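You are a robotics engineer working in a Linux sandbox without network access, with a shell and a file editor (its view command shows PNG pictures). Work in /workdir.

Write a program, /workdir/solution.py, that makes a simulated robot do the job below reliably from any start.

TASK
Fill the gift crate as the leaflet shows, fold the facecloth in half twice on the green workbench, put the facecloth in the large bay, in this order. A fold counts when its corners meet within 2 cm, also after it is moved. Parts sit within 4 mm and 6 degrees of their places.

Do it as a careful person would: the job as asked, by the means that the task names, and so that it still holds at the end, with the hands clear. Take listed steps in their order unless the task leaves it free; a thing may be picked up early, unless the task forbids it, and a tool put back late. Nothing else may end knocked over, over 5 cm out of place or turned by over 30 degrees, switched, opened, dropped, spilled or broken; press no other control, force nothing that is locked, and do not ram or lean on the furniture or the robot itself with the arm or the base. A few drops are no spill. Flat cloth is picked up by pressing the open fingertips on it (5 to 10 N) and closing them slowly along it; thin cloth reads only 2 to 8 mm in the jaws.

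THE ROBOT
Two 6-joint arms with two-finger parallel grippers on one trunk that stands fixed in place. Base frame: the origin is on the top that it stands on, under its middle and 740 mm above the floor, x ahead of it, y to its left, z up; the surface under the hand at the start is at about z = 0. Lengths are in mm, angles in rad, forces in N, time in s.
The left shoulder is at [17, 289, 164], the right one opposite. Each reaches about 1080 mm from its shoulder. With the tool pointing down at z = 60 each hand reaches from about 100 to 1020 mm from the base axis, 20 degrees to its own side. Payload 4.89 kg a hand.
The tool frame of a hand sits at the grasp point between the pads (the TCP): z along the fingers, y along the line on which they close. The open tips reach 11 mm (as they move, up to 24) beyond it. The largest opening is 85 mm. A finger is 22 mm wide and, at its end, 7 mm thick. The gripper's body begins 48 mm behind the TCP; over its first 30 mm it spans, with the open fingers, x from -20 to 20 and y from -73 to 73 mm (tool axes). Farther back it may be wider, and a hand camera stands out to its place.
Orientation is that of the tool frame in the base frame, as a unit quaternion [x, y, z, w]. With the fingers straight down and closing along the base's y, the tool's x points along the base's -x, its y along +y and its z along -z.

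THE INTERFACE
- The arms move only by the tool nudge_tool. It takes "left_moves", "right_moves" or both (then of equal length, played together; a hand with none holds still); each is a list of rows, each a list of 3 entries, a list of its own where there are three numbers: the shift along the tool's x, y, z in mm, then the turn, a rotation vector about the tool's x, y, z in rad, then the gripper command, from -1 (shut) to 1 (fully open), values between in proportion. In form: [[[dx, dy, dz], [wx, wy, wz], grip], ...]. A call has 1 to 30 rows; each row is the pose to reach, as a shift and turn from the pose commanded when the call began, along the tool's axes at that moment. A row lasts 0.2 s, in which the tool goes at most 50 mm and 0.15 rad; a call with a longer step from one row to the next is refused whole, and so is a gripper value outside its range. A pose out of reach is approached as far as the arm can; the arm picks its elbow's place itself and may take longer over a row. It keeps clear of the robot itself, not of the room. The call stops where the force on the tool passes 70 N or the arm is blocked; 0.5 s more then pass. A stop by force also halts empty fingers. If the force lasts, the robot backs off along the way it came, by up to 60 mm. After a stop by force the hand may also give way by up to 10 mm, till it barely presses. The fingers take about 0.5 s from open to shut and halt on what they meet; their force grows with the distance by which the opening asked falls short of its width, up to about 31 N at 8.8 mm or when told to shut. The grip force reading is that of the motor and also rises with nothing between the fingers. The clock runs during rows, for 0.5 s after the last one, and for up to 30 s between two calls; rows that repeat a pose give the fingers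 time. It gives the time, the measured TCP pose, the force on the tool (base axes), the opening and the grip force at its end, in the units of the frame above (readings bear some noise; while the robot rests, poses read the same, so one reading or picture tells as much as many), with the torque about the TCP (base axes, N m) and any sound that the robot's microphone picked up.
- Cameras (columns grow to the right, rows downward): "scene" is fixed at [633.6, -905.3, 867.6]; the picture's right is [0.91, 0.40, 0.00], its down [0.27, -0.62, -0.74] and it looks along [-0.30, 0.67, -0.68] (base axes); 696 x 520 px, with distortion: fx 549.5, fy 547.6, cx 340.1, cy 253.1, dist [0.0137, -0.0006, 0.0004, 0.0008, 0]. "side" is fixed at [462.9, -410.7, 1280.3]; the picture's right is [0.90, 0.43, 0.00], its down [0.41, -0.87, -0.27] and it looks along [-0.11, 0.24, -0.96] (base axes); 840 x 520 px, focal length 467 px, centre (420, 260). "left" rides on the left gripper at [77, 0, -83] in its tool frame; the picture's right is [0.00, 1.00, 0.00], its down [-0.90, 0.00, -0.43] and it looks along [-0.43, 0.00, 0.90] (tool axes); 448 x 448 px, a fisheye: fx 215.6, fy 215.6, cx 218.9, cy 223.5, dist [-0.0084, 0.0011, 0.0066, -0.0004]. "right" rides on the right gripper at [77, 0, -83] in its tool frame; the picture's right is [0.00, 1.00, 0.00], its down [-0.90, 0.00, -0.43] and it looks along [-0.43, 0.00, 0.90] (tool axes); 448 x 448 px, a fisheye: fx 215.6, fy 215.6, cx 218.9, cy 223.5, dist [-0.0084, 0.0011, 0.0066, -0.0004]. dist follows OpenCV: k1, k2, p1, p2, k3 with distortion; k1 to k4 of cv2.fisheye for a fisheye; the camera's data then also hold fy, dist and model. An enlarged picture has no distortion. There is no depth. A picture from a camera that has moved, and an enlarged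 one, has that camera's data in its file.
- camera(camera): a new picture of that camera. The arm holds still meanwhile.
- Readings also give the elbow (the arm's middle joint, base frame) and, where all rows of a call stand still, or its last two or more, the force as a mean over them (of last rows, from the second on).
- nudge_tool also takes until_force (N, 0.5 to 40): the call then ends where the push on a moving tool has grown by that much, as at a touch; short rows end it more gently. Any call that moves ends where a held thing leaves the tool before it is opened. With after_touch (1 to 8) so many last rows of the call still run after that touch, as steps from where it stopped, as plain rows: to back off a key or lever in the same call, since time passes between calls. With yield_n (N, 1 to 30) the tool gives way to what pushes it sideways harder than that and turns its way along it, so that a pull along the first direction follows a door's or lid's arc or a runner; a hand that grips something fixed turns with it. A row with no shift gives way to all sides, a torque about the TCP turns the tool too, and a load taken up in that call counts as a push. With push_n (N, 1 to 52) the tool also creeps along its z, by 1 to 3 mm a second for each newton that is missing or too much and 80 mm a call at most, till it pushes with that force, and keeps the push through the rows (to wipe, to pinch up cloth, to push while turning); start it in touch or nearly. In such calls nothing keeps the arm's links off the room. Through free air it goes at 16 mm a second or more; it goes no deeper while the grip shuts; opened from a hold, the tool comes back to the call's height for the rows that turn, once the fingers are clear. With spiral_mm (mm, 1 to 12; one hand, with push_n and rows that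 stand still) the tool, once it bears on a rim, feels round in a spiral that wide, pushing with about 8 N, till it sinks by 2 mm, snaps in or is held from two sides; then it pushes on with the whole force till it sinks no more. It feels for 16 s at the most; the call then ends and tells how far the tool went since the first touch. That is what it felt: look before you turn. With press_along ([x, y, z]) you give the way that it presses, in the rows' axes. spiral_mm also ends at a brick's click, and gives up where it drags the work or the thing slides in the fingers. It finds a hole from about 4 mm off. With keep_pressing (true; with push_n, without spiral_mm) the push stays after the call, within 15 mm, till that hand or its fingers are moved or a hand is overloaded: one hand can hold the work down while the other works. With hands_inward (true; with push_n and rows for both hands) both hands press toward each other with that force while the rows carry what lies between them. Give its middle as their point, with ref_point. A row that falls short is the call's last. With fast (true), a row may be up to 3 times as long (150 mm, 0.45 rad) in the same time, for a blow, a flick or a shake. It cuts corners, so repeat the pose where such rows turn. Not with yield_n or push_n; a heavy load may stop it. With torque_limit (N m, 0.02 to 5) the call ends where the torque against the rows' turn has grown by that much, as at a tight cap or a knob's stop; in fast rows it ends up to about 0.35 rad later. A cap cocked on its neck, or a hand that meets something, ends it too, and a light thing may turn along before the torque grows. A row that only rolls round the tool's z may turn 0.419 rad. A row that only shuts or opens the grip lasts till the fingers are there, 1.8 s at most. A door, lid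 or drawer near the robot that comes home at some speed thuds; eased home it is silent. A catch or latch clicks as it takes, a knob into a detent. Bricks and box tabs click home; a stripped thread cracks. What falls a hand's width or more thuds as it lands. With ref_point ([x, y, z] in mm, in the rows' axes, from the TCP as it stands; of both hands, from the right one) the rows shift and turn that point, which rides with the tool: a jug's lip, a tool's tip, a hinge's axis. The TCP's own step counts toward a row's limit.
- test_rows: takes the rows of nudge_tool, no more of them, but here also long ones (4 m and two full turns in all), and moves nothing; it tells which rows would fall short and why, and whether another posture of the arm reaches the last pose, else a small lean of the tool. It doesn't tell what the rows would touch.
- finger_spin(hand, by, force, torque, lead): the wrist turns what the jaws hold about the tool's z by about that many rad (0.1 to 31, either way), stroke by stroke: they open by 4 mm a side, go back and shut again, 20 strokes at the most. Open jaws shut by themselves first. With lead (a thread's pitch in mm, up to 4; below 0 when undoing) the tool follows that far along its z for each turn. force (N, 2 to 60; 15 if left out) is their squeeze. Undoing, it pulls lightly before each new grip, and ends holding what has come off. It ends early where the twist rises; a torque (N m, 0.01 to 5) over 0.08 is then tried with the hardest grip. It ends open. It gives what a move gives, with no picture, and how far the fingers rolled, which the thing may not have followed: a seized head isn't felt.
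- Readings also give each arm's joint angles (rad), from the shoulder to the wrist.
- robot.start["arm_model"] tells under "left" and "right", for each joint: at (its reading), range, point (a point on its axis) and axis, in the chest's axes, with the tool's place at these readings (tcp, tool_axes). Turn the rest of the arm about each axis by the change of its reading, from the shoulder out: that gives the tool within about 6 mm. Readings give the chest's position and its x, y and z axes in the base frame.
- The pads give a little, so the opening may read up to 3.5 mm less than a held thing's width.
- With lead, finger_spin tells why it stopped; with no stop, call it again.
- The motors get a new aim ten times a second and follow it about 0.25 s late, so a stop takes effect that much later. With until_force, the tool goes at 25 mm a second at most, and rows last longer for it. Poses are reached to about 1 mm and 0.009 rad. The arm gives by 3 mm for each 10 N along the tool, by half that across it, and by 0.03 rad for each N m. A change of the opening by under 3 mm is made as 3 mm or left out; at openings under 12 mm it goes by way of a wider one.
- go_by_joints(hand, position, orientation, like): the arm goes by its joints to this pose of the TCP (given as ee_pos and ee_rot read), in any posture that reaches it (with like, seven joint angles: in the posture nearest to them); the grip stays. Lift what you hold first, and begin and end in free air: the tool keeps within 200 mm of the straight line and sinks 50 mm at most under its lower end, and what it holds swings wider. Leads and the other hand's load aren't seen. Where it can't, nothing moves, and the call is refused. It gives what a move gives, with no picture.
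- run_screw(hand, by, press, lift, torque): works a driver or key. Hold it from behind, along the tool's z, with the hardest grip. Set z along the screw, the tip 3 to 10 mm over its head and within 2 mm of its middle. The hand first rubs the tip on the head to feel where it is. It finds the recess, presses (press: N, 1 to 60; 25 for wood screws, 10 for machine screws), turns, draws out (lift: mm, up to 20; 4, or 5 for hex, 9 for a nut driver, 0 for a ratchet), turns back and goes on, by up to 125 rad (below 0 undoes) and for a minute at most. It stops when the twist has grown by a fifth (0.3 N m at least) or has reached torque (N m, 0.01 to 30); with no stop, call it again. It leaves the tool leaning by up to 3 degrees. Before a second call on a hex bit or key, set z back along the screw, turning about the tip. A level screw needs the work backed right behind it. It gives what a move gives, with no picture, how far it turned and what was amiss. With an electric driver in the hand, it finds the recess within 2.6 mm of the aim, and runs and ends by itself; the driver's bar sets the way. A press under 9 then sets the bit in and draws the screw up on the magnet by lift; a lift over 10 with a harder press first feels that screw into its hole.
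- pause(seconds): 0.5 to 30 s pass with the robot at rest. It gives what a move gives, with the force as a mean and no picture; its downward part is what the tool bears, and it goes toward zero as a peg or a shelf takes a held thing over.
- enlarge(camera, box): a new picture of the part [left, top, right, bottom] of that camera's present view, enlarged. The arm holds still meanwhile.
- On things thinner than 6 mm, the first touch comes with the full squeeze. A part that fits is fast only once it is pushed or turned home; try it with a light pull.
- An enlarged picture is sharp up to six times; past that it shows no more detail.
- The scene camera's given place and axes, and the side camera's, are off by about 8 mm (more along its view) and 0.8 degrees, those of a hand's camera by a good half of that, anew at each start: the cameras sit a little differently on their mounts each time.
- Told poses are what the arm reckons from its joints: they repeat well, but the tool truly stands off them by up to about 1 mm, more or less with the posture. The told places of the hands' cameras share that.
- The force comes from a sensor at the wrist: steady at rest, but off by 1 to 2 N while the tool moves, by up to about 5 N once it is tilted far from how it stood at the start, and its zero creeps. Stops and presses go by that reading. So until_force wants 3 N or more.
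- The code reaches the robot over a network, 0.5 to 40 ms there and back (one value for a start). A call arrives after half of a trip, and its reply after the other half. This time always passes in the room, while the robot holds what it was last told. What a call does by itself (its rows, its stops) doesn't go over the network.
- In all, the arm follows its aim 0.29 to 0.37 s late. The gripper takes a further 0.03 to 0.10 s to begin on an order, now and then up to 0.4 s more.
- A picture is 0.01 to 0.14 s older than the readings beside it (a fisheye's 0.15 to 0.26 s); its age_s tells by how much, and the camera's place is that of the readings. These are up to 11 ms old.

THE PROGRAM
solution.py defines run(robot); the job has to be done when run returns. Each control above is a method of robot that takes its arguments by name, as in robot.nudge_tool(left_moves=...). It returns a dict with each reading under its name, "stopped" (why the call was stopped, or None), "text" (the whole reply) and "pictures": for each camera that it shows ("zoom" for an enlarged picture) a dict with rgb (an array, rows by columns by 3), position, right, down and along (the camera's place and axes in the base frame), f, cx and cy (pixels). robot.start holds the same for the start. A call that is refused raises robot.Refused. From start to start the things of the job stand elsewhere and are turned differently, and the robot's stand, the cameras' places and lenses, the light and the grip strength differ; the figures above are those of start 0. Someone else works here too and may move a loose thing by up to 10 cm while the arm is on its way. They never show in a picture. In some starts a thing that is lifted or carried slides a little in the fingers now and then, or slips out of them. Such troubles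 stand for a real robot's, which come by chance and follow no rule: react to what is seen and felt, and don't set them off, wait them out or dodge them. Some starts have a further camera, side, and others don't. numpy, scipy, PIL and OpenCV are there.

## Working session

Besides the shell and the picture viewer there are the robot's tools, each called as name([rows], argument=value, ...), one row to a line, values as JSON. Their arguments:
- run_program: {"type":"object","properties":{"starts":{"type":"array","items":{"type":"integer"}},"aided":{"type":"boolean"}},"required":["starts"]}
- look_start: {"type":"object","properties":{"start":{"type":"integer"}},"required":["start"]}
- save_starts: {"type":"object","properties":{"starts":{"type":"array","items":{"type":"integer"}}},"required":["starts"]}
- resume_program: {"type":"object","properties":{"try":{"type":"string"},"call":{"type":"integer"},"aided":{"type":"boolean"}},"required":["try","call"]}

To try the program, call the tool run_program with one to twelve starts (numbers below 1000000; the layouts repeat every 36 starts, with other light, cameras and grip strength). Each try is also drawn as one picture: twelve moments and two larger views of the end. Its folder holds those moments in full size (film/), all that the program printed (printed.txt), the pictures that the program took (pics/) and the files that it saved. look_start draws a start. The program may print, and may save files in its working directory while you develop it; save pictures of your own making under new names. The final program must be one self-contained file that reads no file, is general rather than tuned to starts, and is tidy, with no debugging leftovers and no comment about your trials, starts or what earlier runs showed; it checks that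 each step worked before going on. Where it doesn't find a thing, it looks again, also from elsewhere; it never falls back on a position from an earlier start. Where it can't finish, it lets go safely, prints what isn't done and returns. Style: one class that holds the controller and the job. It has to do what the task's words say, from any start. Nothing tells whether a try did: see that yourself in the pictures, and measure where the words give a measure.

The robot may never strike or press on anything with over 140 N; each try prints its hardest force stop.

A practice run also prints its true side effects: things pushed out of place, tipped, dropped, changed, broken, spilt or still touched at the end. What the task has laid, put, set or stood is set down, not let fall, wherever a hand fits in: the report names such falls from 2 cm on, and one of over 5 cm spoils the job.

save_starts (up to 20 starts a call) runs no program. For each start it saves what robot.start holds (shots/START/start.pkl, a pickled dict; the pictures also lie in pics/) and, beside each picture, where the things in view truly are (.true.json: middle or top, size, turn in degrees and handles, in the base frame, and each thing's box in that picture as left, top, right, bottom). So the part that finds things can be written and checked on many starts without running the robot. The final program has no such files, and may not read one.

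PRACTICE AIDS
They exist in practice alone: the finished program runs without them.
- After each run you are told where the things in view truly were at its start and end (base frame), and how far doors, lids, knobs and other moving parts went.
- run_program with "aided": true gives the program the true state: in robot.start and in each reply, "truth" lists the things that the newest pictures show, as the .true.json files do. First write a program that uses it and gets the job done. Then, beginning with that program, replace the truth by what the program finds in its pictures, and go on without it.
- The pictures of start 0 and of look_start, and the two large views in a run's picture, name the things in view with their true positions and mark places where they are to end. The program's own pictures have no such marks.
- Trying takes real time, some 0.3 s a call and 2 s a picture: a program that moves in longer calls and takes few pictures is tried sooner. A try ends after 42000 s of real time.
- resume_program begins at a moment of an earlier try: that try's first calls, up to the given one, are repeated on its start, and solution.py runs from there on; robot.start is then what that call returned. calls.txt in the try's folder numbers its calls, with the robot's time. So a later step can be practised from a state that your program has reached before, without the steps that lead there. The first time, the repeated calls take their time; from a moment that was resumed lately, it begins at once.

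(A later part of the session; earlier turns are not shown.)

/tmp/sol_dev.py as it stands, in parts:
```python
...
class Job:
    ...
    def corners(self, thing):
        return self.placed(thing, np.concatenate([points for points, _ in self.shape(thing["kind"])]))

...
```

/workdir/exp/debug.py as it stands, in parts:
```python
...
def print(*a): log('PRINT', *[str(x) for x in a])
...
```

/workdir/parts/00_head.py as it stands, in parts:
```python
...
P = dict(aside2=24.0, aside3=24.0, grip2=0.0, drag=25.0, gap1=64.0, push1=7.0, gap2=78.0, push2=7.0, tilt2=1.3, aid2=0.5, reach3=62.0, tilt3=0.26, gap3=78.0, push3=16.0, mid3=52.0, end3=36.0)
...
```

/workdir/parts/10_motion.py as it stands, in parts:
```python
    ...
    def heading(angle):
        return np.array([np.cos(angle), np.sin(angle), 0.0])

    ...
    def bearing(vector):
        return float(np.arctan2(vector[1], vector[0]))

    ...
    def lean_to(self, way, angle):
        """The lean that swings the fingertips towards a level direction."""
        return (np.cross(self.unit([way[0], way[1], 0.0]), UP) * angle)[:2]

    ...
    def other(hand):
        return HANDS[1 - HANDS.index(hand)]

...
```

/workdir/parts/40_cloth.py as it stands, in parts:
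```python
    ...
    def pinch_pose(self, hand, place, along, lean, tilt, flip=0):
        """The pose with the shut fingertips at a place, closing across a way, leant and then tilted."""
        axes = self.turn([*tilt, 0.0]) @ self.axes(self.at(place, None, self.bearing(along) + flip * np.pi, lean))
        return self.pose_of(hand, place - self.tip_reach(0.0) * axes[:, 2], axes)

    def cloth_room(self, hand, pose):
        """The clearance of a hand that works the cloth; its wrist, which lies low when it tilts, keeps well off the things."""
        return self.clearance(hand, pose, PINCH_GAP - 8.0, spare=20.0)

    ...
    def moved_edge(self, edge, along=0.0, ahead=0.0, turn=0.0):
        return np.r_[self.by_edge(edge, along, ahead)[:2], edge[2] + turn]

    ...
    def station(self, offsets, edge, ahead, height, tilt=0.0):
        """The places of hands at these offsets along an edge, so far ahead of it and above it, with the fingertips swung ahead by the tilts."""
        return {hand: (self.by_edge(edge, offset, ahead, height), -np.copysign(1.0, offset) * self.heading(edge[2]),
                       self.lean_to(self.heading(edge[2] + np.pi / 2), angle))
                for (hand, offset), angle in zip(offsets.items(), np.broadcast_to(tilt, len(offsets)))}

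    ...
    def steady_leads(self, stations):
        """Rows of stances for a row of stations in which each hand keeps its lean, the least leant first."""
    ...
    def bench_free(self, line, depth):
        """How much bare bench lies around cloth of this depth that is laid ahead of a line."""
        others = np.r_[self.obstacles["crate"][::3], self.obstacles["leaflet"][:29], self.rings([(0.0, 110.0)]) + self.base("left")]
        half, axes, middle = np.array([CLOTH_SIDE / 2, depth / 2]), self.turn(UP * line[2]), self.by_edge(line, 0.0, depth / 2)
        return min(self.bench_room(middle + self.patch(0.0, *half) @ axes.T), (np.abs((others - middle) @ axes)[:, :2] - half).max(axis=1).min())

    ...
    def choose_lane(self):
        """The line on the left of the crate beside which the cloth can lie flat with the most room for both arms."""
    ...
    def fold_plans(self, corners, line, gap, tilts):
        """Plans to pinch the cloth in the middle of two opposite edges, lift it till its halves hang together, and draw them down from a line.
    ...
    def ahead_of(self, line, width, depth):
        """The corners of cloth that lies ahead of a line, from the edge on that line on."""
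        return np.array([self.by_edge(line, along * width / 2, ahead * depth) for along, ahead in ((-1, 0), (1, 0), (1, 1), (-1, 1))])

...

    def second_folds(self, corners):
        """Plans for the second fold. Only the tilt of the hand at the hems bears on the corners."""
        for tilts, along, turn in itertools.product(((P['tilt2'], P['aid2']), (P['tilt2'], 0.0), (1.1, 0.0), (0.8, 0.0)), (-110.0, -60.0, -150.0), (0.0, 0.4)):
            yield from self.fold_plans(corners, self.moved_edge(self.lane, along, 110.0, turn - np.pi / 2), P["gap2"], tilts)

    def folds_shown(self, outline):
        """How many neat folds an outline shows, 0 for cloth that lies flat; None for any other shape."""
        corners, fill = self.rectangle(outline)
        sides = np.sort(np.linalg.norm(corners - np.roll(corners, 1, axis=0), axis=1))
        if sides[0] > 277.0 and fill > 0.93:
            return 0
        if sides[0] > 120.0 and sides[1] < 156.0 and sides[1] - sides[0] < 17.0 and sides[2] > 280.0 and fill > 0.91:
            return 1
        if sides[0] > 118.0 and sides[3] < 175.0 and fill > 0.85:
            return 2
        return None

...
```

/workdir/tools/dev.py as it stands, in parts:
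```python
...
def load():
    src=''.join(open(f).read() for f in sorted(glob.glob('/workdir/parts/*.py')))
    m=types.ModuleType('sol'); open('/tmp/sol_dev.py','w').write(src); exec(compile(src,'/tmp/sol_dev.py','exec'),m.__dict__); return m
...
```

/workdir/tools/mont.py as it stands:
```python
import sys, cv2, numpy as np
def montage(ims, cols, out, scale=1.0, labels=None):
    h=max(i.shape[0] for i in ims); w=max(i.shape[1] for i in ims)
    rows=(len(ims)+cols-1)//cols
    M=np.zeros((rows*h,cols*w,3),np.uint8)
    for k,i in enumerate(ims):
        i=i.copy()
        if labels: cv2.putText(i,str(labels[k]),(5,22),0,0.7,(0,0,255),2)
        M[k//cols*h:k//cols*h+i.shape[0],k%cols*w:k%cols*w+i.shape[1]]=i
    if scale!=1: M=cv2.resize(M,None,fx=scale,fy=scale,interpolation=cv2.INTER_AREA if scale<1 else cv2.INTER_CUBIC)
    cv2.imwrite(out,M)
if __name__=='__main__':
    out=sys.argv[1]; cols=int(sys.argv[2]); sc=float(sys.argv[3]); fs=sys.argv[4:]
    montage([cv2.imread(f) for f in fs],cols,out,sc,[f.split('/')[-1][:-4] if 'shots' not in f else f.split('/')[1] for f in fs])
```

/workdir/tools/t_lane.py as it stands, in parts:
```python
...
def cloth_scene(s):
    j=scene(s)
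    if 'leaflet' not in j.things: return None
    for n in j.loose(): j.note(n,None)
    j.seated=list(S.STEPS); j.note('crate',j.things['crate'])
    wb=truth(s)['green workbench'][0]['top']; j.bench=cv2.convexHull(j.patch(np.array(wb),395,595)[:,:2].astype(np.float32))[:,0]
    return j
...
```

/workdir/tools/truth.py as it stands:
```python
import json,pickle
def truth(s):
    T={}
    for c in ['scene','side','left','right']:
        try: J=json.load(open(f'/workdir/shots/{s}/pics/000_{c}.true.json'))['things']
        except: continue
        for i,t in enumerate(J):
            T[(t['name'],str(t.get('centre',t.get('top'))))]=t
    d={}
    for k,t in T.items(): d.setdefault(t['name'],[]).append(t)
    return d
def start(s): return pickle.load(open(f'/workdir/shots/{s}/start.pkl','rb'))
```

```bash
cd /workdir; sed -n 309,386p exp/40_cloth_035.txt; grep -n "def drive" -A48 parts/10_motion.py; grep -n "def set_gap" -A22 parts/10_motion.py;  grep -n "def tip_reach" -A6 parts/10_motion.py
```

```text
    def home_in(self, stance, corners, level=4.0):
        """A stance at an edge, set right by where the hands over it see its ends."""
        ends = self.see_ends(stance, corners[:2], level)
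        self.report("ends", corners[:2], ends)
        errors = [np.zeros(3) if end is None else end - corner for end, corner in zip(ends, corners)]
        if all(end is None for end in ends) or np.linalg.norm(errors, axis=1).max() > 20.0:
            raise RuntimeError("the facecloth does not lie as it did")
        nearest = {hand: cdist([pose[:3]], corners[:2]).argmin() for hand, pose in stance.items()}
        return {hand: self.shifted(pose, errors[nearest[hand]] * (len(stance) > 1)) for hand, pose in stance.items()}

    def scoop(self, low, high, corners, gap, push, level):
        """Take an edge by its faces: the inner fingertip holds the cloth down while the outer one turns the edge up against it."""
        forward = self.heading(self.edge(corners)[2] + np.pi / 2)
        low, high = [{hand: self.shifted(pose, -self.axes(pose)[:, 1] * np.copysign(gap / 2, self.axes(pose)[:, 1] @ forward))
                      for hand, pose in stance.items()} for stance in (low, high)]
        self.come_over(high, gap)
        self.touch(self.home_in(low, corners, level))
        self.work_jaws(list(low), 0.0, forward, push)

    def lay_down(self, stances, way, gap=34.0):
        """Set a held edge down, open the fingers and draw them off in the way that the edge is to fall."""
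        self.carry(stances, 12.0)
        self.set_gap(list(stances[0]), gap, rows=3)
        self.lead([{hand: self.shifted(self.pose(hand), out * way + rise * UP) for hand in stances[0]} for out, rise in ((22.0, 14.0), (26.0, 90.0))], 16.0)

    def plan_first_fold(self, corners):
        """Stances that take the cloth by the edge between two corners and hang it over the line for folding."""
        start, hem, hanging = self.edge(corners), self.strip, CLOTH_SIDE - FOLD_INSET - PINCH_GAP / 2 + 5.0
        taken, taut = ({"left": -half, "right": half} for half in (np.linalg.norm(corners[1] - corners[0]) / 2 - PINCH_ASIDE, CLOTH_SIDE / 2 - PINCH_ASIDE - 2.0))
        path = [(start, FOLD_INSET, 0.0), (start, FOLD_INSET, 90.0), (self.blend(start, hem, 0.33), 20.0, 170.0), (self.blend(start, hem, 0.67), 0.0, 245.0)]
        down = [(-15.0, hanging + 55.0), (-20.0, hanging + 6.0), (80.0, hanging - 38.0), (125.0, hanging - 90.0), (130.0, 92.0), (FOLD_INSET + 22.0, 0.0)]
        return self.plan_lead([self.station(taken, *stop) for stop in path] + [self.station(taut, hem, *stop) for stop in down])

    def first_fold(self, corners, stances):
        """Lift the cloth by an edge, lay its far half down, bring the edge back over that and smooth the pinched pleats out."""
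        self.come_over(stances[1], PINCH_GAP)
        self.pinch(self.home_in(stances[0], corners))
        self.carry(stances[1:2])
        self.carry(stances[2:5])
        self.carry(stances[5:9], 16.0)
        planned = np.array([self.by_edge(self.strip, along) for along in (-CLOTH_SIDE / 2, CLOTH_SIDE / 2)])
        ends = self.see_ends(HANDS, planned)
        self.report("hem", planned, ends)
        if any(end is None for end in ends):
            ends = planned
        hem, length = self.edge(ends), np.linalg.norm(ends[1] - ends[0])
        spare = min(length + P["over"] - P["inset"] - CLOTH_SIDE + 4.0, 0.0)
        shifts = {"left": -(P["over"] + P["inset"] + spare) / 2, "right": -(P["over"] + P["inset"] - spare) / 2}
        swing, ahead = self.wrap(hem[2] - self.strip[2]), self.heading(hem[2] + np.pi / 2)
        last = {hand: self.at(self.by_edge(hem, shifts[hand], P["short1"]) + self.turn(UP * swing) @ (pose[:3] - self.by_edge(self.strip)), None, pose[5] + swing, pose[3:5])
                for hand, pose in stances[-1].items()}
        self.carry([self.moved(last, way * ahead + height * UP) for way, height in ((22.0, 72.0), (-15.0, 54.0), (-16.0, 36.0), (-6.0, 26.0), (0.0, 15.0))], 12.0)
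        self.work_jaws(HANDS, PINCH_GAP + 2.0, ahead, P["push1"])
        self.rise(HANDS)
        self.cloth = self.by_edge(hem, 0.0, CLOTH_SIDE / 4)

    def plan_second_fold(self, corners):
        """Stances that take the strip by the end between its first two corners and lead that in an arc onto the other end."""
        start, end, width = self.edge(corners), self.edge(corners[:1:-1]), np.linalg.norm(corners[1] - corners[0])
        end = self.moved_edge(end, (width - np.linalg.norm(corners[2] - corners[3])) / 2)
        length, reach, flap = np.linalg.norm(end[:2] - start[:2]), P["reach2"], P["flap2"]
        for tilt in (P["tilt2"], 0.12):
            path = [(start, reach, 0.0, tilt), (start, reach, 70.0, tilt), (start, reach + 20.0, 45.0, tilt)]
            path += [(self.blend(start, end, ahead / length), 0.0, height) for ahead, height in ((95.0, 88.0), (155.0, 106.0), (215.0, 90.0))]
            path += [(end, -flap - 20.0, 58.0), (end, -flap, 24.0)]
            stances = self.plan_lead([self.station({"left": width / 2 - FOLD_ASIDE, "right": FOLD_ASIDE - width / 2}, *stop) for stop in path])
            if stances:
                return stances
        return None

    def second_fold(self, corners, stances):
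        self.scoop(*stances[:2], corners, P["gap2"], P["push2"], 8.0)
        self.carry(stances[2:4], 16.0)
        self.carry(stances[4:7], 16.0)
        self.lay_down(stances[7:], self.unit(corners[3] - corners[0]))
        self.cloth = (3.0 * (corners[2] + corners[3]) + corners[0] + corners[1]) / 8

    def put_away(self, corners):
241:    def drive(self, paths, step=46.0, **options):
242-        """Lead one or both hands through equally many poses. True if they got to the end."""
243-        paths = {hand: [np.asarray(pose, float) for pose in path] for hand, path in paths.items()}
244-        last = {hand: self.pose(hand) for hand in paths}
245-        for _ in range(40):
246-            last = {hand: self.near(self.pose(hand), last[hand]) for hand in paths}
247-            origin = {hand: self.tool(hand) for hand in paths}
248-            rows = {hand: [] for hand in paths}
249-            first = next(iter(paths))
250-            while paths[first] and len(rows[first]) < 30:
251-                ways = {hand: path[0] - last[hand] for hand, path in paths.items()}
252-                count = max(1, int(np.ceil(max(max(np.linalg.norm(way[:3]) / step,
253-                                                   (np.linalg.norm(way[3:5]) + abs(way[5])) / min(0.135, step / 110))
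254-                                               for way in ways.values()))))
255-                for hand, (place, axes) in origin.items():
256-                    last[hand] = last[hand] + ways[hand] / count
257-                    turn = Rotation.from_matrix(axes.T @ self.axes(last[hand])).as_rotvec()
258-                    rows[hand].append(self.row(hand, axes.T @ (last[hand][:3] - place), turn))
259-                    if count == 1:
260-                        paths[hand].pop(0)
261-                if max(np.linalg.norm(made[-1][1]) for made in rows.values()) > 2.3:
262-                    break
263-            if self.call("nudge_tool", **{hand + "_moves": made for hand, made in rows.items()}, **options)["stopped"]:
264-                return False
265-            if any(np.linalg.norm(self.tool(hand)[0] - last[hand][:3]) > 16.0 for hand in paths):
266-                self.now["stopped"] = "it cannot get there"
267-                return False
268-            if not paths[first]:
269-                return True
270-        return False
271-
272-    def move(self, hand, *path, gap=None, **options):
273-        if gap is not None:
274-            self.gap[hand] = float(gap)
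275-        return self.drive({hand: path}, **options)
276-
277-    def set_gap(self, hands, gap, rows=1, **options):
278-        """Open or shut one or both grippers where they stand; more rows make it slower."""
279-        moves = {}
280-        for hand in [hands] if isinstance(hands, str) else hands:
281-            moves[hand + "_moves"] = []
282-            for between in np.linspace(self.gap[hand], gap, rows + 1)[1:]:
283-                self.gap[hand] = float(between)
284-                moves[hand + "_moves"].append(self.row(hand))
285-        return self.call("nudge_tool", **moves, **options)
286-
287-    def go(self, hand, *path, **options):
288-        if not self.move(hand, *path, **options):
289-            raise RuntimeError(f"the {hand} arm was stopped: {self.now['stopped']}")
277:    def set_gap(self, hands, gap, rows=1, **options):
278-        """Open or shut one or both grippers where they stand; more rows make it slower."""
279-        moves = {}
280-        for hand in [hands] if isinstance(hands, str) else hands:
281-            moves[hand + "_moves"] = []
282-            for between in np.linspace(self.gap[hand], gap, rows + 1)[1:]:
283-                self.gap[hand] = float(between)
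284-                moves[hand + "_moves"].append(self.row(hand))
285-        return self.call("nudge_tool", **moves, **options)
286-
287-    def go(self, hand, *path, **options):
288-        if not self.move(hand, *path, **options):
289-            raise RuntimeError(f"the {hand} arm was stopped: {self.now['stopped']}")
290-
291-    def go_exactly(self, hand, goal, **options):
292-        for _ in range(3):
293-            self.go(hand, goal, **options)
294-            if np.abs((self.pose(hand) - goal) * [1, 1, 0.5, 60, 60, 120]).max() < 0.15:
295-                break
296-
297-    def travel(self, hand, goal, gap=None):
298-        """Go to a pose by a way that keeps clear of everything known; an empty other hand makes room."""
299-        goal = self.unwound(hand, goal)
118:    def tip_reach(gap):
119-        """How far the fingertips stand beyond the TCP."""
120-        return float(np.interp(gap, [0, 20, 43, 60, 75, 85], [24.0, 24.0, 22.0, 19.0, 15.0, 11.0]))
121-
122-    def hand_boxes(self, gap):
123-        """The gripper as boxes (middle, half size) in the tool frame."""
124-        tip, half = self.tip_reach(gap), gap / 2
```

```bash
cd /workdir; for s in 1 2 8 12; do echo == $s; awk '/STAGE fold2/,/STAGE packet/' runs/035_start$s/log.txt | cut -c1-220 | grep -v REPORT| grep -v STOP; done | head -70; ls runs/035_start1 | grep snap | tr '\n' ' '
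```

```text
== 1
== 2
== 8
== 12
snap01_lead.jpg snap02_lead.jpg snap03_lead.jpg snap04_lead.jpg snap05_jaws.jpg snap06_jaws.jpg snap07_lead.jpg snap08_lead.jpg snap09_lead.jpg snap10_open.jpg snap11_jaws.jpg snap12_lead.jpg snap13_lead.jpg snap14_lead.jpg snap15_lead.jpg snap16_lead.jpg snap17_open.jpg 
```

```bash
cd /workdir; for s in 1 2 8 12; do echo == $s; awk '/STAGE strip/,/STAGE packet/' runs/035_start$s/log.txt | grep "CLOTH\|jaws" | sed 's/CLOTH snap//; s/v[0-9]* call [0-9]* t [0-9.]*//' | cut -c1-200 ; done | head -60; rm -f view/a.png;  python3 tools/mont.py view/a.png 4 0.6 runs/035_start1/snap{06,07,08,09}*.jpg runs/035_start2/snap{06,07,08,09}*.jpg runs/035_start8/snap{06,07,08,09}*.jpg
```

```text
== 1
CLOTH see  [[570,218,3],[292,313,4],[295,337,9],[557,224,10]] 0.46 35.0
CLOTH report  [[570,218,3],[292,313,4],[295,337,9],[557,224,10]] 0.46 35.0
  jaws 128 [579.8, 322.0, 29.8, -0.09, 0.16, -1.95] [0.6, 0.4, 6.9] 6.5 [548.8, 242.8, 29.6, 0.19, 0.05, 1.19] [2.4, -0.8, 6.6] 6.7
 jaws  [[542,231,6],[294,317,4],[298,340,9],[544,233,20]] 0.42 38.0
 lead  [[480,251,84],[294,317,4],[298,340,9],[480,254,97]] 0.34 106.0
 lead  [[339,305,58],[294,317,4],[296,339,9],[342,306,72]] 0.25 79.0
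 lead  [[321,310,25],[292,318,4],[291,335,11],[325,312,39]] 0.23 45.0
 open  [[320,312,25],[295,315,5],[293,330,9],[307,310,34]] 0.24 46.0
== 2
CLOTH see  [[523,157,9],[281,274,9],[254,252,3],[524,129,4]] 0.47 37.0
CLOTH report  [[523,157,9],[281,274,9],[254,252,3],[524,129,4]] 0.47 37.0
  jaws 129 [539.4, 237.6, 29.6, -0.07, 0.17, -2.01] [2.7, -1.1, 6.8] 7.6 [504.7, 155.7, 26.8, 0.19, 0.04, 1.13] [2.3, -0.8, 6.4] 4.0
 jaws  [[512,173,13],[282,273,9],[255,252,3],[498,146,6]] 0.43 37.0
 lead  [[453,202,95],[282,273,9],[255,252,3],[439,174,88]] 0.33 104.0
 lead  [[316,266,70],[282,273,10],[255,252,3],[303,239,58]] 0.24 78.0
 lead  [[276,277,33],[280,274,6],[254,251,3],[285,246,28]] 0.22 43.0
 open  [[283,272,34],[281,273,8],[256,249,3],[285,243,46]] 0.23 50.0
== 8
CLOTH see  [[568,124,3],[278,190,3],[282,242,6],[550,136,9]] 0.48 37.0
CLOTH report  [[568,124,3],[278,190,3],[282,242,6],[550,136,9]] 0.48 37.0
  jaws 127 [562.6, 239.1, 29.3, -0.11, 0.16, -1.82] [2.0, -1.1, 7.2] 8.1 [548.3, 143.8, 29.5, 0.18, 0.07, 1.32] [0.6, 0.9, 6.7] 6.8
 jaws  [[543,132,6],[280,190,3],[283,243,5],[544,145,5]] 0.44 38.0
 lead  [[471,152,78],[280,190,3],[283,243,5],[470,163,81]] 0.35 110.0
 lead  [[324,193,52],[279,190,3],[283,244,9],[322,204,55]] 0.24 84.0
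 lead  [[304,198,16],[280,190,3],[283,244,7],[301,208,21]] 0.23 62.0
 open  [[311,201,22],[288,190,3],[287,242,9],[305,210,17]] 0.23 62.0
== 12
CLOTH see  [[543,138,3],[308,316,4],[337,354,9],[554,168,9]] 0.47 35.0
CLOTH report  [[543,138,3],[308,316,4],[337,354,9],[554,168,9]] 0.47 35.0
  jaws 128 [585.2, 245.8, 27.1, 0.04, 0.28, -2.25] [1.2, -1.5, 12.8] 8.4 [531.1, 171.0, 27.4, 0.28, 0.1, 0.91] [1.9, -2.6, 11.3] 6.0
 jaws  [[519,164,2],[308,316,4],[337,354,9],[540,186,10]] 0.43 36.0
 lead  [[544,207,50],[308,316,4],[337,354,9],[483,227,91]] 0.35 108.0
 lead  [[420,296,37],[308,317,4],[337,354,9],[365,324,65]] 0.23 80.0
 lead  [[405,306,37],[306,318,4],[334,356,8],[351,334,31]] 0.22 51.0
 open  [[419,305,33],[311,311,4],[337,351,9],[355,333,48]] 0.23 51.0
```

View /workdir/view/a.png

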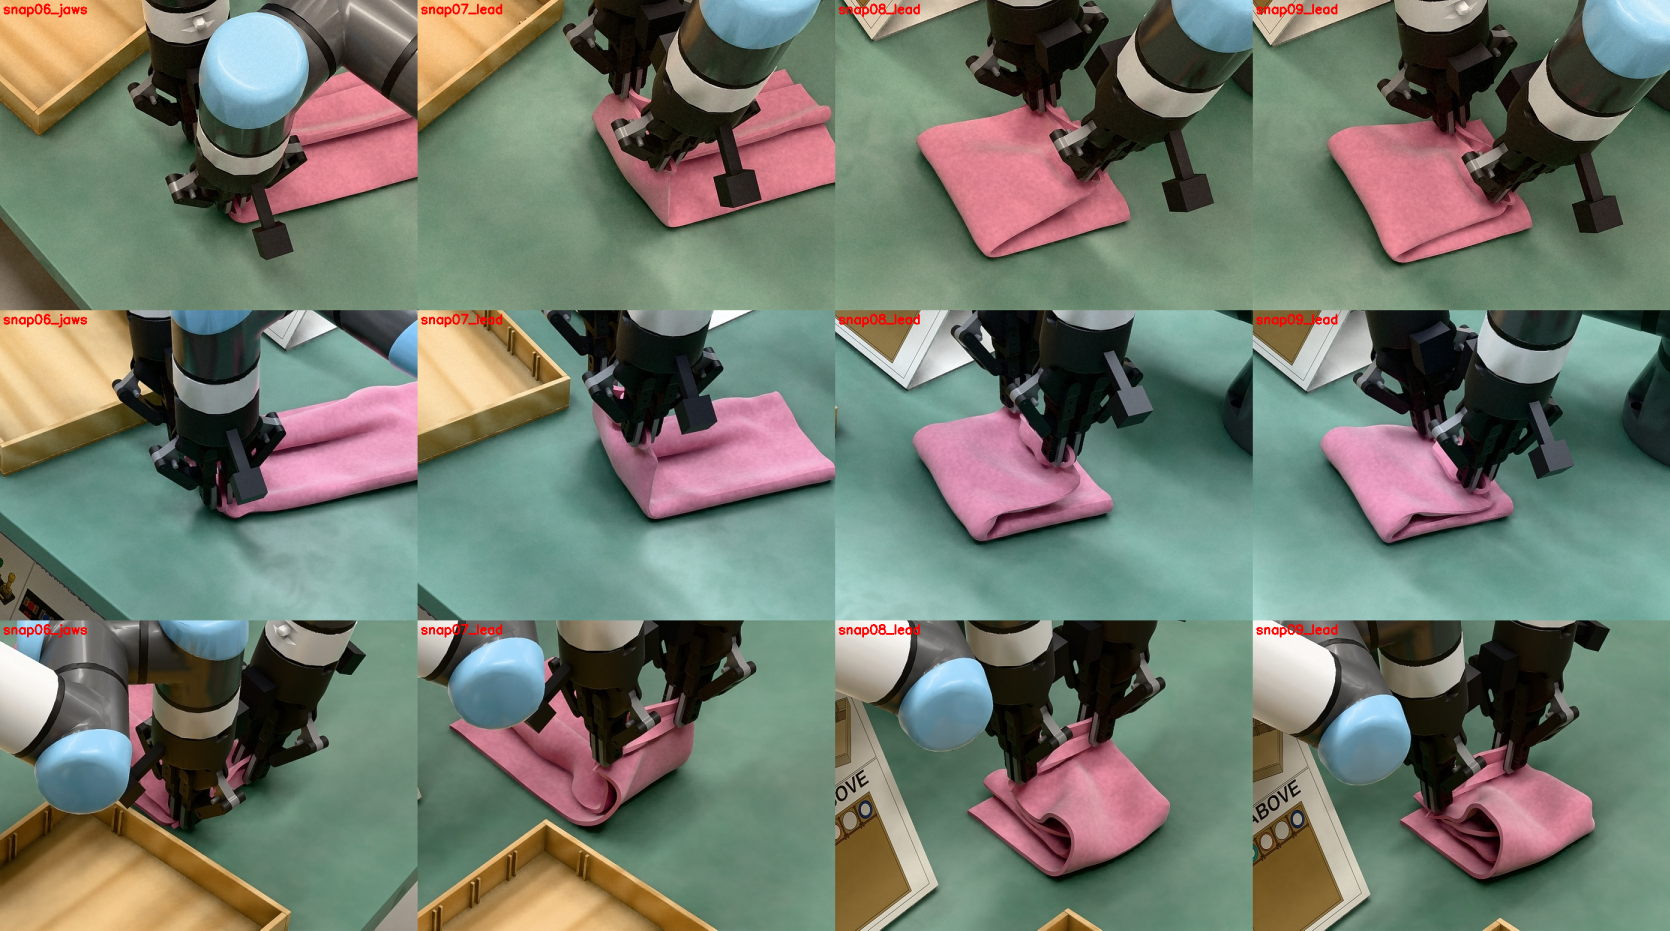

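```bash
cd /workdir; cat tools/t_lane2.py; cat tools/lanes.sh; cat tools/res.py; python3 tools/sum.py 040 | cut -c1-200 | grep -v "^[0-9]*:" ; grep -h TILTS runs/040_start*/log.txt | cut -c1-30 | sort | uniq -c
```

```text
from t_lane import *
import pickle,os
def info(j,p):
    return [tuple(p['tilts']),'lean',*[round(float(np.linalg.norm(q[3:5])),2) for q in p['stances'][0].values()]]
for s in map(int,sys.argv[1:]):
    j=cloth_scene(s)
    if j is None: continue
    t0=time.time(); j.lane=j.choose_lane(); pickle.dump(j.lane,open('/tmp/lane%d.pkl'%s,'wb')); out=[]
    for sense in (1,-1):
        out.append(next((sh for sh in (0,30,60,100) if j.plan_lead([j.lane_station(j.lane,252,sense*104,h) for h in (0,90)]+j.spread_path(252,sense,sh))),'NO'))
    F=np.roll(j.ahead_of(j.lane,300,300),-2,0); t1=time.time(); r=next(j.first_folds(F),None); t2=time.time()
    if r:
        out+=['f1',*info(j,r),round(j.wrap(r['line'][2]-j.lane[2]-np.pi/2),1)]; r2=next(j.second_folds(j.ahead_of(r['line'],300,150)))
        out+=['f2',*info(j,r2),round(j.wrap(r2['line'][2]-j.lane[2]+np.pi/2),1)]
        st=next(j.put_away_plans(np.roll(j.ahead_of(r2['line'],146,146),-2,0)),None); out+=['away',st and list(st['stances'][0])[0]]
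    print(s,j.lane.round(1),*out,'%.0f %.0f'%(t1-t0,t2-t1),flush=True)
#!/bin/bash
cd /workdir/tools; export OMP_NUM_THREADS=1 OPENBLAS_NUM_THREADS=1
python3 ${1:-t_lane.py} $(seq 0 17) > /tmp/a.txt 2>&1 & python3 ${1:-t_lane.py} $(seq 18 35) > /tmp/b.txt 2>&1; wait; cat /tmp/a.txt /tmp/b.txt | sed 's/  */ /g; s/np.float64//g; s/[(),]//g'
# res.py run:statecall[:resumecall][:k=v,k=v] ...  -> exp/state.py (chosen by the time of the resumed call)
import sys,pickle,zlib,base64,os,numpy as np
sys.path.insert(0,'/workdir/tools')
from truth import start
out=[]
for a in sys.argv[1:]:
    f=a.split(':'); run='/workdir/runs/'+f[0]; calls=[int(x) for x in f[1:] if x.isdigit()]; par={k:float(v) for x in f[1:] if '=' in x for k,v in (y.split('=') for y in x.split(','))}
    st=pickle.load(open(run+'/state%03d.pkl'%calls[0],'rb'))
    s0=pickle.load(open(run+'/start.pkl','rb')) if os.path.exists(run+'/start.pkl') else start(int(run.split('start')[1].split('_')[0]))
    st['start']={'arm_model':s0['arm_model'],'pictures':{h:dict(s0['pictures'][h],rgb=np.zeros((448,448,3),np.uint8)) for h in ('left','right')}}
    st['calls']=calls[-1]; t=[float(l.split()[1]) for l in open(run+'/calls.txt') if l.split()[0]==str(calls[-1])][0]
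    out.append((t,base64.b64encode(zlib.compress(pickle.dumps(st))).decode(),par))
open('/workdir/exp/state.py','w').write('\nSTATES = %r\n'%out)
   T-B (7,0) (14,2) [] !LEAFLET MOVED [209.0, -106.0, 133.0] [208.0, -106.0, 133.0] | hang 11,9,2 | hang 1,-8,-22 | packet (5,-13) (5,-33) (-1,-25) MAX 34 [146 141 159 128] | bay (15,-17) (14,-41) (9,
   T-B (52,22) (-4,22) [129 290 161 292] !RuntimeError: the arms were stopped: it cannot get there t231.1
   T-B (4,-16) (40,-14) [297 159 294 148] | hang 23,-5,-8 | hang 18,-13,-31 | packet (21,-50) (-1,-19) (-11,10) MAX 68 [144 139 152 145] | bay (-2,-47) (7,-7) (0,20) MAX 67 [141 129 159 134] t355.3
   T-B (8,3) (6,2) [295 138 294 143] | hang 6,5,-2 | hang 0,-9,-29 | packet (14,-8) (21,-6) (9,2) MAX 22 [138 150 143 154] | bay (20,-12) (26,-8) (36,-2) MAX 36 [141 158 145 155] t394.4
   T-B (-52,-24) (11,-25) [133 268 165 295] !RuntimeError: the facecloth does not lie as it did t271.8
   T-B (15,7) (0,0) [129 290 140 293] !RuntimeError: the facecloth does not lie as it did t344.5
   T-B (10,4) (8,4) [299 141 297 145] | hang 2,23,2 | hang 2,18,-16 | packet (6,-10) (26,-31) (0,1) MAX 42 [146 144 137 142] | bay (5,-6) (34,-27) (9,10) MAX 45 [138 151 142 147] t314.1
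   T-B (6,3) (1,1) [297 134 293 141] !RuntimeError: the arms were stopped: it cannot get there t249.5
   T-B (8,-16) (37,-17) [155 292 139 299] | hang 30,-8,-1 | hang 27,-16,-24 | packet (32,-60) (-1,-16) (-2,9) MAX 78 [159 139 151 141] | bay (2,-67) (-1,-19) (-2,7) MAX 74 [155 132 158 137] t422.1
```

```bash
cd /workdir; sed -n 125,240p parts/10_motion.py
```

```text
        boxes = [((0.0, 0.0, -70.0), (20.0, 62.0 + 0.13 * gap, 22.0))]
        for side in (-1.0, 1.0):
            boxes.append(((0.0, side * (half + 3.75), tip - 19.0), (11.0, 3.75, 19.0)))
            boxes.append(((0.0, side * (half + 10.0), tip - 38.0), (14.0, 10.0, 10.0)))
            boxes.append(((0.0, side * (half + 17.0), tip - 58.0), (19.0, 20.0, 10.0)))
        return boxes

    @staticmethod
    def link_distance(points, a, b):
        along = np.clip((points - a) @ (b - a) / ((b - a) @ (b - a)), 0.0, 1.0)
        return np.linalg.norm(points - a - along[:, None] * (b - a), axis=1)

    def arm_spheres(self, hand, pose, gap, fingers=True):
        """An arm with its gripper as spheres: rows of middle and radius."""
        posture = self.posture(hand, pose)
        links = [(a, b, radius + (0.0 if number else 15.0)) for number, (a, b, radius) in enumerate(posture["links"] if posture else [])]
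        spheres = [np.c_[np.linspace(a, b, 2 + int(np.linalg.norm(b - a) / 30)), np.full(2 + int(np.linalg.norm(b - a) / 30), radius)]
                   for a, b, radius in links]
        for y, z, radius in ((gap / 2, 10.0, 14.0), (gap / 2 + 8.0, -20.0, 18.0), (gap / 4 + 28.0, -55.0, 26.0), (20.0, -90.0, 34.0))[0 if fingers else 2:]:
            spheres.append(np.c_[pose[:3] + np.array([[0.0, y, z], [0.0, -y, z]]) @ self.axes(pose).T, [radius] * 2])
        return np.concatenate(spheres)

    @staticmethod
    def spheres_apart(first, second):
        return float((cdist(first[:, :3], second[:, :3]) - first[:, 3:] - second[:, 3]).min())

    def arms_apart(self, poses, gap=FULL_GAP, fingers=True):
        return self.spheres_apart(*(self.arm_spheres(hand, poses[hand], gap, fingers) for hand in HANDS))

    def clearance(self, hand, pose, gap=FULL_GAP, ignore=(), load=True, only_arm=False, spare=0.0):
        """The least distance of arm, gripper and load from the known things and the bench top; the arm may keep some to spare."""
        posture = self.posture(hand, pose)
        if posture is None:
            return -1000.0
        axes = self.axes(pose)
        least = min(min(a[2], b[2]) - radius for a, b, radius in posture["links"])
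        clouds = [cloud for name, cloud in self.obstacles.items() if name not in ignore]
        points = np.concatenate(clouds) if clouds else np.full((1, 3), 1e4)
        for number, (a, b, radius) in enumerate(posture["links"]):
            nearest = self.link_distance(points[points[:, 2] > min(a[2], b[2]) - radius - 100.0], a, b).min(initial=1e4)
            least = min(least, nearest - radius - (spare if number > 2 else 0.0))
        if only_arm:
            return float(least)
        local = (points[np.linalg.norm(points - pose[:3], axis=1) < 260.0] - pose[:3]) @ axes
        boxes = self.hand_boxes(gap)
        if load and self.held[hand]:
            corners = self.corners(self.held[hand])
            boxes.append(((corners.max(axis=0) + corners.min(axis=0)) / 2, np.ptp(corners, axis=0) / 2))
        for middle, half in boxes:
            beyond = np.abs(local - middle) - half
            apart = np.linalg.norm(np.maximum(beyond, 0.0), axis=1) + np.minimum(beyond.max(axis=1), 0.0)
            least = min(least, apart.min(initial=1e4))
            if middle[2] < -25.0:
                least = min(least, pose[2] + axes[2] @ middle - np.abs(axes[2]) @ half)
        return float(least)

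    def way_clearance(self, hand, path, gap, floor=-np.inf):
        """The least clearance along a path, from the things and from the other arm; it ends early under the floor."""
        other, least = self.other(hand), np.inf
        spheres = self.arm_spheres(other, self.pose(other), self.gap[other])
        for a, b in zip(path, path[1:]):
            for pose in np.linspace(a, b, 2 + int(np.linalg.norm((b - a) * [1, 1, 1, 200, 200, 100]) / 30))[1:]:
                apart = self.spheres_apart(self.arm_spheres(hand, pose, gap), spheres)
                least = min(least, self.clearance(hand, pose, gap), apart - 18.0)
                if least <= floor:
                    return least
        return least

    def ways(self, hand, here, goal):
        """Paths from one pose to another: up, across and down at first, then by ever other detours."""
        top = max(here[2], goal[2])
        for pull, rise in sorted(itertools.product((0.0, 70.0, 140.0, -80.0), (0.0, 30.0, 70.0, 130.0, 210.0, 300.0)),
                                 key=lambda way: abs(way[0]) + way[1]):
            ends = [self.at(pose, min(top + rise, max(top, 480.0)), pose[5], pose[3:5]) for pose in (here, goal)]
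            middle = (ends[0] + ends[1]) / 2
            middle = self.shifted(middle, pull * self.unit((self.base(hand) - middle[:3]) * [1, 1, 0]))
            if min(here[2], goal[2]) > 230.0 and not pull and not rise:
                yield [here, goal]
            yield [here, ends[0], middle, ends[1], goal]
        chance = np.random.default_rng(0)
        for spread in np.linspace(60.0, 220.0, 250):
            vias = [self.shifted(pose, chance.uniform(-spread, spread, 3) + 60.0 * UP) for pose in (here, goal)]
            yield [here, *(self.at(via, max(via[2], 160.0), via[5], via[3:5]) for via in vias), goal]

    def plan_way(self, hand, goal, gap):
        """The first of the ways that keeps clear, or else the clearest, and its clearance."""
        here, best = self.pose(hand), (-np.inf, [goal])
        wanted = min(28.0, self.clearance(hand, here, gap), self.way_clearance(hand, [goal, goal], gap)) - 4.0
        for number, path in enumerate(self.ways(hand, here, goal)):
            least = self.way_clearance(hand, path, gap, best[0] + 1.0)
            if least > best[0] + 1.0:
                best = (least, [pose for before, pose in zip(path, path[1:]) if np.abs(pose - before).max() > 1e-6] or [goal])
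            if best[0] >= wanted or (number >= 24 and best[0] > 12.0):
                break
        return best

    # ------------------------------------------------------------------ moving

    def call(self, name, **arguments):
        reply = getattr(self.robot, name)(**arguments)
        self.now.update(reply)
        return reply

    def tool(self, hand):
        """The measured place and axes of a tool."""
        return np.array(self.now[hand + "_ee_pos"], float), Rotation.from_quat(self.now[hand + "_ee_rot"]).as_matrix()

    def pose(self, hand):
        return self.pose_of(hand, *self.tool(hand))

    def opening(self, hand):
        return self.now[hand + "_finger_gap"]

    def row(self, hand, shift=(0.0, 0.0, 0.0), turn=(0.0, 0.0, 0.0)):
        return [[float(v) for v in shift], [float(v) for v in turn], float(2.0 * self.gap[hand] / FULL_GAP - 1.0)]
```

```bash
cd /workdir; cat tools/t_lane.py | head -40; cp parts/40_cloth.py exp/40_cloth_044.txt; sed -n 1,124p parts/10_motion.py | grep -n "def posture" -A52
```

```text
from t_plan import *
def cloth_scene(s):
    j=scene(s)
    if 'leaflet' not in j.things: return None
    for n in j.loose(): j.note(n,None)
    j.seated=list(S.STEPS); j.note('crate',j.things['crate'])
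    wb=truth(s)['green workbench'][0]['top']; j.bench=cv2.convexHull(j.patch(np.array(wb),395,595)[:,:2].astype(np.float32))[:,0]
    return j
def rect(j,line,d,a=0): return np.array([j.by_edge(line,x,y) for x,y in ((-150,a),(150,a),(150,d),(-150,d))])
if __name__=='__main__':
  for s in map(int,sys.argv[1:]):
    j=cloth_scene(s)
    if j is None: continue
    t0=time.time(); j.choose_places(); t1=time.time()-t0; out=[]
    for a in (-117,117):
        out.append(int(bool(j.plan_lead([j.lane_station(j.lane,252,a,h) for h in (0,90)]+j.spread_path(j.lane,252)))))
    F=rect(j,j.lane,300); f1=[(lambda st:st and round(st[-2]['left'][3:5]@np.cross(S.UP,j.heading(j.lane[2]))[:2],1))(j.plan_first_fold(np.roll(F,1,0)+a*j.heading(j.lane[2]))) for a in (0,)]
    c=j.things['crate']['place']; out.append(int(j.lane[1]-c[1]))
    S2=np.array([j.by_edge(j.lane,x,y) for x,y in ((-70,300),(-70,0),(75,0),(75,300))]); S2=S2-60*j.heading(j.lane[2]); f2=j.plan_second_fold(np.concatenate([np.linspace(a,b,50) for a,b in zip(S2,np.roll(S2,-1,0))]),S2)
    print(s,j.lane.round(1),'spread',out,'f1',f1,'f2',f2 and [f2[k]['left'][3:5].round(1) for k in (0,-2)],'%.0f'%t1,flush=True)
79:    def posture(self, hand, pose):
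80-        """Joint angles and link capsules of the elbow-up arm at a pose; None if out of reach."""
81-        side = 1.0 if hand == "right" else -1.0
82-        axes, base = self.axes(pose), self.base(hand)
83-        wrist = pose[:3] - 242.0 * axes[:, 2]
84-        if np.linalg.norm((wrist - base)[:2]) < 150.0:
85-            return None
86-        heading = self.outward(hand, wrist)
87-        ahead = self.heading(heading)
88-        inward = side * np.cross(UP, ahead)
89-        cross = side * np.cross(axes[:, 2], inward)
90-        if np.linalg.norm(cross) < 0.25:
91-            return None
92-        cross = self.unit(cross)
93-        knuckle = wrist - 100.0 * cross
94-        forearm_end = knuckle - 127.0 * inward
95-        out, rise = (forearm_end - base) @ ahead, forearm_end[2] - base[2]
96-        span = np.hypot(out, rise)
97-        if not 170.0 < span < 795.0:
98-            return None
99-        shoulder_lean = np.arctan2(out, rise) - np.arccos((425.0**2 + span**2 - 392.0**2) / (850.0 * span))
100-        elbow_bend = np.pi - np.arccos((425.0**2 + 392.0**2 - span**2) / (850.0 * 392.0))
101-        pitch = shoulder_lean + elbow_bend - np.arctan2(cross @ ahead, cross[2]) + np.pi / 2
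102-        bend = np.arccos(np.clip(axes[:, 2] @ inward, -1.0, 1.0))
103-        roll = side * np.arctan2(cross @ axes[:, 1], -cross @ axes[:, 0])
104-        joints = np.array([side * heading, shoulder_lean, 0.0, elbow_bend, pitch, bend, roll])
105-        limits = np.array(self.start["arm_model"][hand]["range"])
106-        if np.any((joints < limits[:, 0] + 0.03)[[0, 1, 3, 4, 5, 6]] | (joints > limits[:, 1] - 0.03)[[0, 1, 3, 4, 5, 6]]):
107-            return None
108-        shoulder = base + 138.0 * inward
109-        elbow = shoulder + 425.0 * (np.sin(shoulder_lean) * ahead + np.cos(shoulder_lean) * UP)
110-        camera = pose[:3] + axes @ [80.0, 0.0, -98.0]
111-        links = [(shoulder, elbow, 59.0), (shoulder + 20.0 * inward, base, 62.0), (elbow + 9.0 * inward, elbow - 111.0 * inward, 57.0),
112-                 (elbow - 131.0 * inward, forearm_end, 41.0), (forearm_end - 20.0 * inward, knuckle + 5.0 * inward, 43.0),
113-                 (knuckle - 10.0 * cross, wrist + 10.0 * cross, 43.0), (wrist - 20.0 * axes[:, 2], pose[:3] - 115.0 * axes[:, 2], 42.0),
114-                 (camera, pose[:3] - 125.0 * axes[:, 2], 26.0)]
115-        return {"joints": joints, "links": links}
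116-
117-    @staticmethod
118-    def tip_reach(gap):
119-        """How far the fingertips stand beyond the TCP."""
120-        return float(np.interp(gap, [0, 20, 43, 60, 75, 85], [24.0, 24.0, 22.0, 19.0, 15.0, 11.0]))
121-
122-    def hand_boxes(self, gap):
123-        """The gripper as boxes (middle, half size) in the tool frame."""
124-        tip, half = self.tip_reach(gap), gap / 2
```

```bash
cd /workdir; cat > /tmp/edit.py <<'EOF'
import re
p='/workdir/parts/40_cloth.py'; s=open(p).read()
a=s.index('    def second_folds(self, corners):'); b=s.index('    def folds_shown(')
new='''    def second_folds(self, corners, side):
        """Plans to take the strip by one end and lead that in an arc onto the other. Its hems run between the first two corners.

        Seen from the end that is taken, they lie on the right (side 1) or on the left (side -1), and the left hand takes them.
        """
        taken, kept = corners[:2][::side]
        width = np.linalg.norm(corners[2] + corners[3] - corners[0] - corners[1]) / 2
        start, goal = (self.moved_edge(np.r_[end[:2], self.bearing(kept - taken) - np.pi / 2], side * width / 2) for end in (taken, kept))
        offsets, reach, flap = {"left": side * (P["aside2"] - width / 2), "right": side * (width / 2 - P["aside3"])}, P["reach2"], P["flap2"]
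        path = [(start, reach - P["gap2"] / 2, height, P["tilt2"]) for height in (0.0, 80.0)] + [(start, reach + 20.0, 45.0, P["tilt2"])]
        path += [(start, ahead, height) for ahead, height in ((95.0, 88.0), (155.0, 106.0), (215.0, 90.0))] + [(goal, -flap - 20.0, 58.0), (goal, -flap, 24.0)]
        for stances in itertools.islice(self.steady_leads([self.station(offsets, *stop) for stop in path]), 2):
            yield {"stances": stances, "line": self.moved_edge(goal, turn=np.pi), "start": start, "offsets": offsets}

'''
s=s[:a]+new+s[b:]
open(p,'w').write(s)
p='/workdir/parts/00_head.py'; s=open(p).read()
s=re.sub(r'P = dict\(.*\)','P = dict(aside2=24.0, aside3=22.0, reach2=30.0, flap2=26.0, gap1=64.0, gap2=48.0, push2=7.0, tilt2=0.25, shift=12.0, reach3=62.0, tilt3=0.26, gap3=78.0, push3=16.0)',s)
open(p,'w').write(s)
EOF
python3 /tmp/edit.py; cat tools/build.sh; tools/build.sh; cat > tools/t_k.py <<'EOF'
from t_lane import *
import pickle,os,itertools
for s in map(int,sys.argv[1:]):
    j=cloth_scene(s)
    if j is None: continue
    t0=time.time(); j.lane=pickle.load(open('/tmp/lane%d.pkl'%s,'rb')) if os.path.exists('/tmp/lane%d.pkl'%s) else j.choose_lane(); out=[]
    F=np.roll(j.ahead_of(j.lane,300,300),-2,0)
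    for turn in (0.4,0.8,1.2,1.57):
        best={}
        for along,extra in itertools.product((60,10,-40),(0,40)):
            lines=[j.moved_edge(j.moved_edge(j.lane,along,ahead,np.pi/2+turn),0,-75) for ahead in range(70,280,10)]
            k=next((i for i,l in enumerate(lines) if j.bench_free(l,150)>14),None)
            if k is None or k+extra//10>=len(lines) or j.bench_free(lines[k+extra//10],150)<14: continue
            line=lines[k+extra//10]; Q=j.ahead_of(line,300,143)
            sides=[sd for sd in (1,-1) if any(j.second_folds(Q,sd))]
            if not sides: continue
            tilt=next((t for t in (0.8,0.6,0.4,0.01) if t>min(best.get(sd,(0,))[0] for sd in sides) and any(j.fold_plans(F,line,64,(t,t)))),None)
            for sd in sides:
                if tilt and tilt>best.get(sd,(0,))[0]: best[sd]=(tilt,along,extra)
        out.append('| %.1f '%turn+' '.join('%s%.1f/%d/%d'%('+' if sd>0 else '-',*v) for sd,v in best.items()))
    print(s,j.lane.round(1),*out,'%.0f'%(time.time()-t0),flush=True)
EOF
ls /tmp/lane*.pkl | wc -l; cd tools; OMP_NUM_THREADS=1 timeout 500 python3 t_k.py 0 12 17
```

```text
#!/bin/bash
# build.sh [experiment [state]]  -> solution.py
cd /workdir
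if [ -n "$1" ]; then cat $(ls parts/*.py | grep -v 99_run) exp/debug.py ${2:+exp/state.py} exp/$1.py > solution.py; else cat parts/*.py > solution.py; fi
python3 -m py_compile solution.py && wc -l solution.py; date
1989 solution.py
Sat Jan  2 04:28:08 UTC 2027
28
0 [440.  145.   -0.2] | 0.4  | 0.8  | 1.2  | 1.6  1
12 [420.  158.   -0.2] | 0.4  | 0.8  | 1.2  | 1.6  1
17 [420.   98.   -0.4] | 0.4  | 0.8  | 1.2  | 1.6  10
```

```bash
cd /workdir; sed -i 's|np.pi / 2\], side \* width / 2) for end in (taken, kept))|np.pi / 2], -side * width / 2) for end in (taken, kept))|; s|{"left": side \* (P\["aside2"\] - width / 2), "right": side \* (width / 2 - P\["aside3"\])}|{"left": side * (width / 2 - P["aside2"]), "right": side * (P["aside3"] - width / 2)}|' parts/40_cloth.py; tools/build.sh; cd tools; OMP_NUM_THREADS=1 timeout 500 python3 t_k.py 0 12 17
```

```text
1989 solution.py
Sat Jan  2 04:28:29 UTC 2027
0 [440.  145.   -0.2] | 0.4  | 0.8 +0.6/10/40 | 1.2  | 1.6  7
12 [420.  158.   -0.2] | 0.4  | 0.8 +0.6/60/40 | 1.2  | 1.6  8
17 [420.   98.   -0.4] | 0.4 -0.0/10/0 | 0.8 -0.6/60/40 +0.4/10/40 | 1.2  | 1.6 +0.4/60/40 -0.4/60/40 39
```

```bash
cd /workdir/tools; cat > t_k2.py <<'EOF'
from t_lane import *
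import pickle,os,itertools
ims=[]
for s in map(int,sys.argv[1:]):
    j=cloth_scene(s)
    im=np.full((700,640,3),255,np.uint8); px=lambda p:(int(600-p[1]*0.8-60),int(660-p[0]*0.8))
    cv2.fillPoly(im,[np.array([px(p) for p in j.bench])],(210,235,210))
    for x in range(160,760,20):
        for y in range(-60,560,20):
            def ok(hand,leans):
                return any(j.cloth_room(hand,j.pinch_pose(hand,np.array([x,y,10.]),j.heading(a),j.lean_to(j.heading(a),l),np.zeros(2),f))>4 for l in leans for a in ((1.2,) if hand=='right' else (1.2+np.pi,)) for f in (0,1))
            r=[ok('right',(l,)) for l in (0.0,0.3,0.6)]; L=ok('left',(0.3,))
            c=px((x,y))
            for k,col in enumerate(((0,0,255),(0,160,255),(0,200,0))):
                if r[k]: cv2.circle(im,(c[0]-4+4*k,c[1]),2,col,-1)
            if not L: cv2.line(im,(c[0]-5,c[1]+5),(c[0]+5,c[1]+5),(255,0,0),2)
    for n,cl in j.obstacles.items():
        for p in cl[::2]: cv2.circle(im,px(p),1,(80,80,80),-1)
    lane=pickle.load(open('/tmp/lane%d.pkl'%s,'rb')); cv2.polylines(im,[np.array([px(p) for p in j.ahead_of(lane,300,300)])],True,(200,0,200),1)
    cv2.putText(im,str(s),(10,30),0,1,(0,0,0),2); ims.append(im)
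cv2.imwrite('/workdir/view/a.png',np.vstack([np.hstack(ims[i:i+3]) for i in range(0,len(ims),3)]))
EOF
rm -f ../view/a.png; OMP_NUM_THREADS=1 timeout 560 python3 t_k2.py 0 12 17 4 9 22
```

```text
(no output)
```

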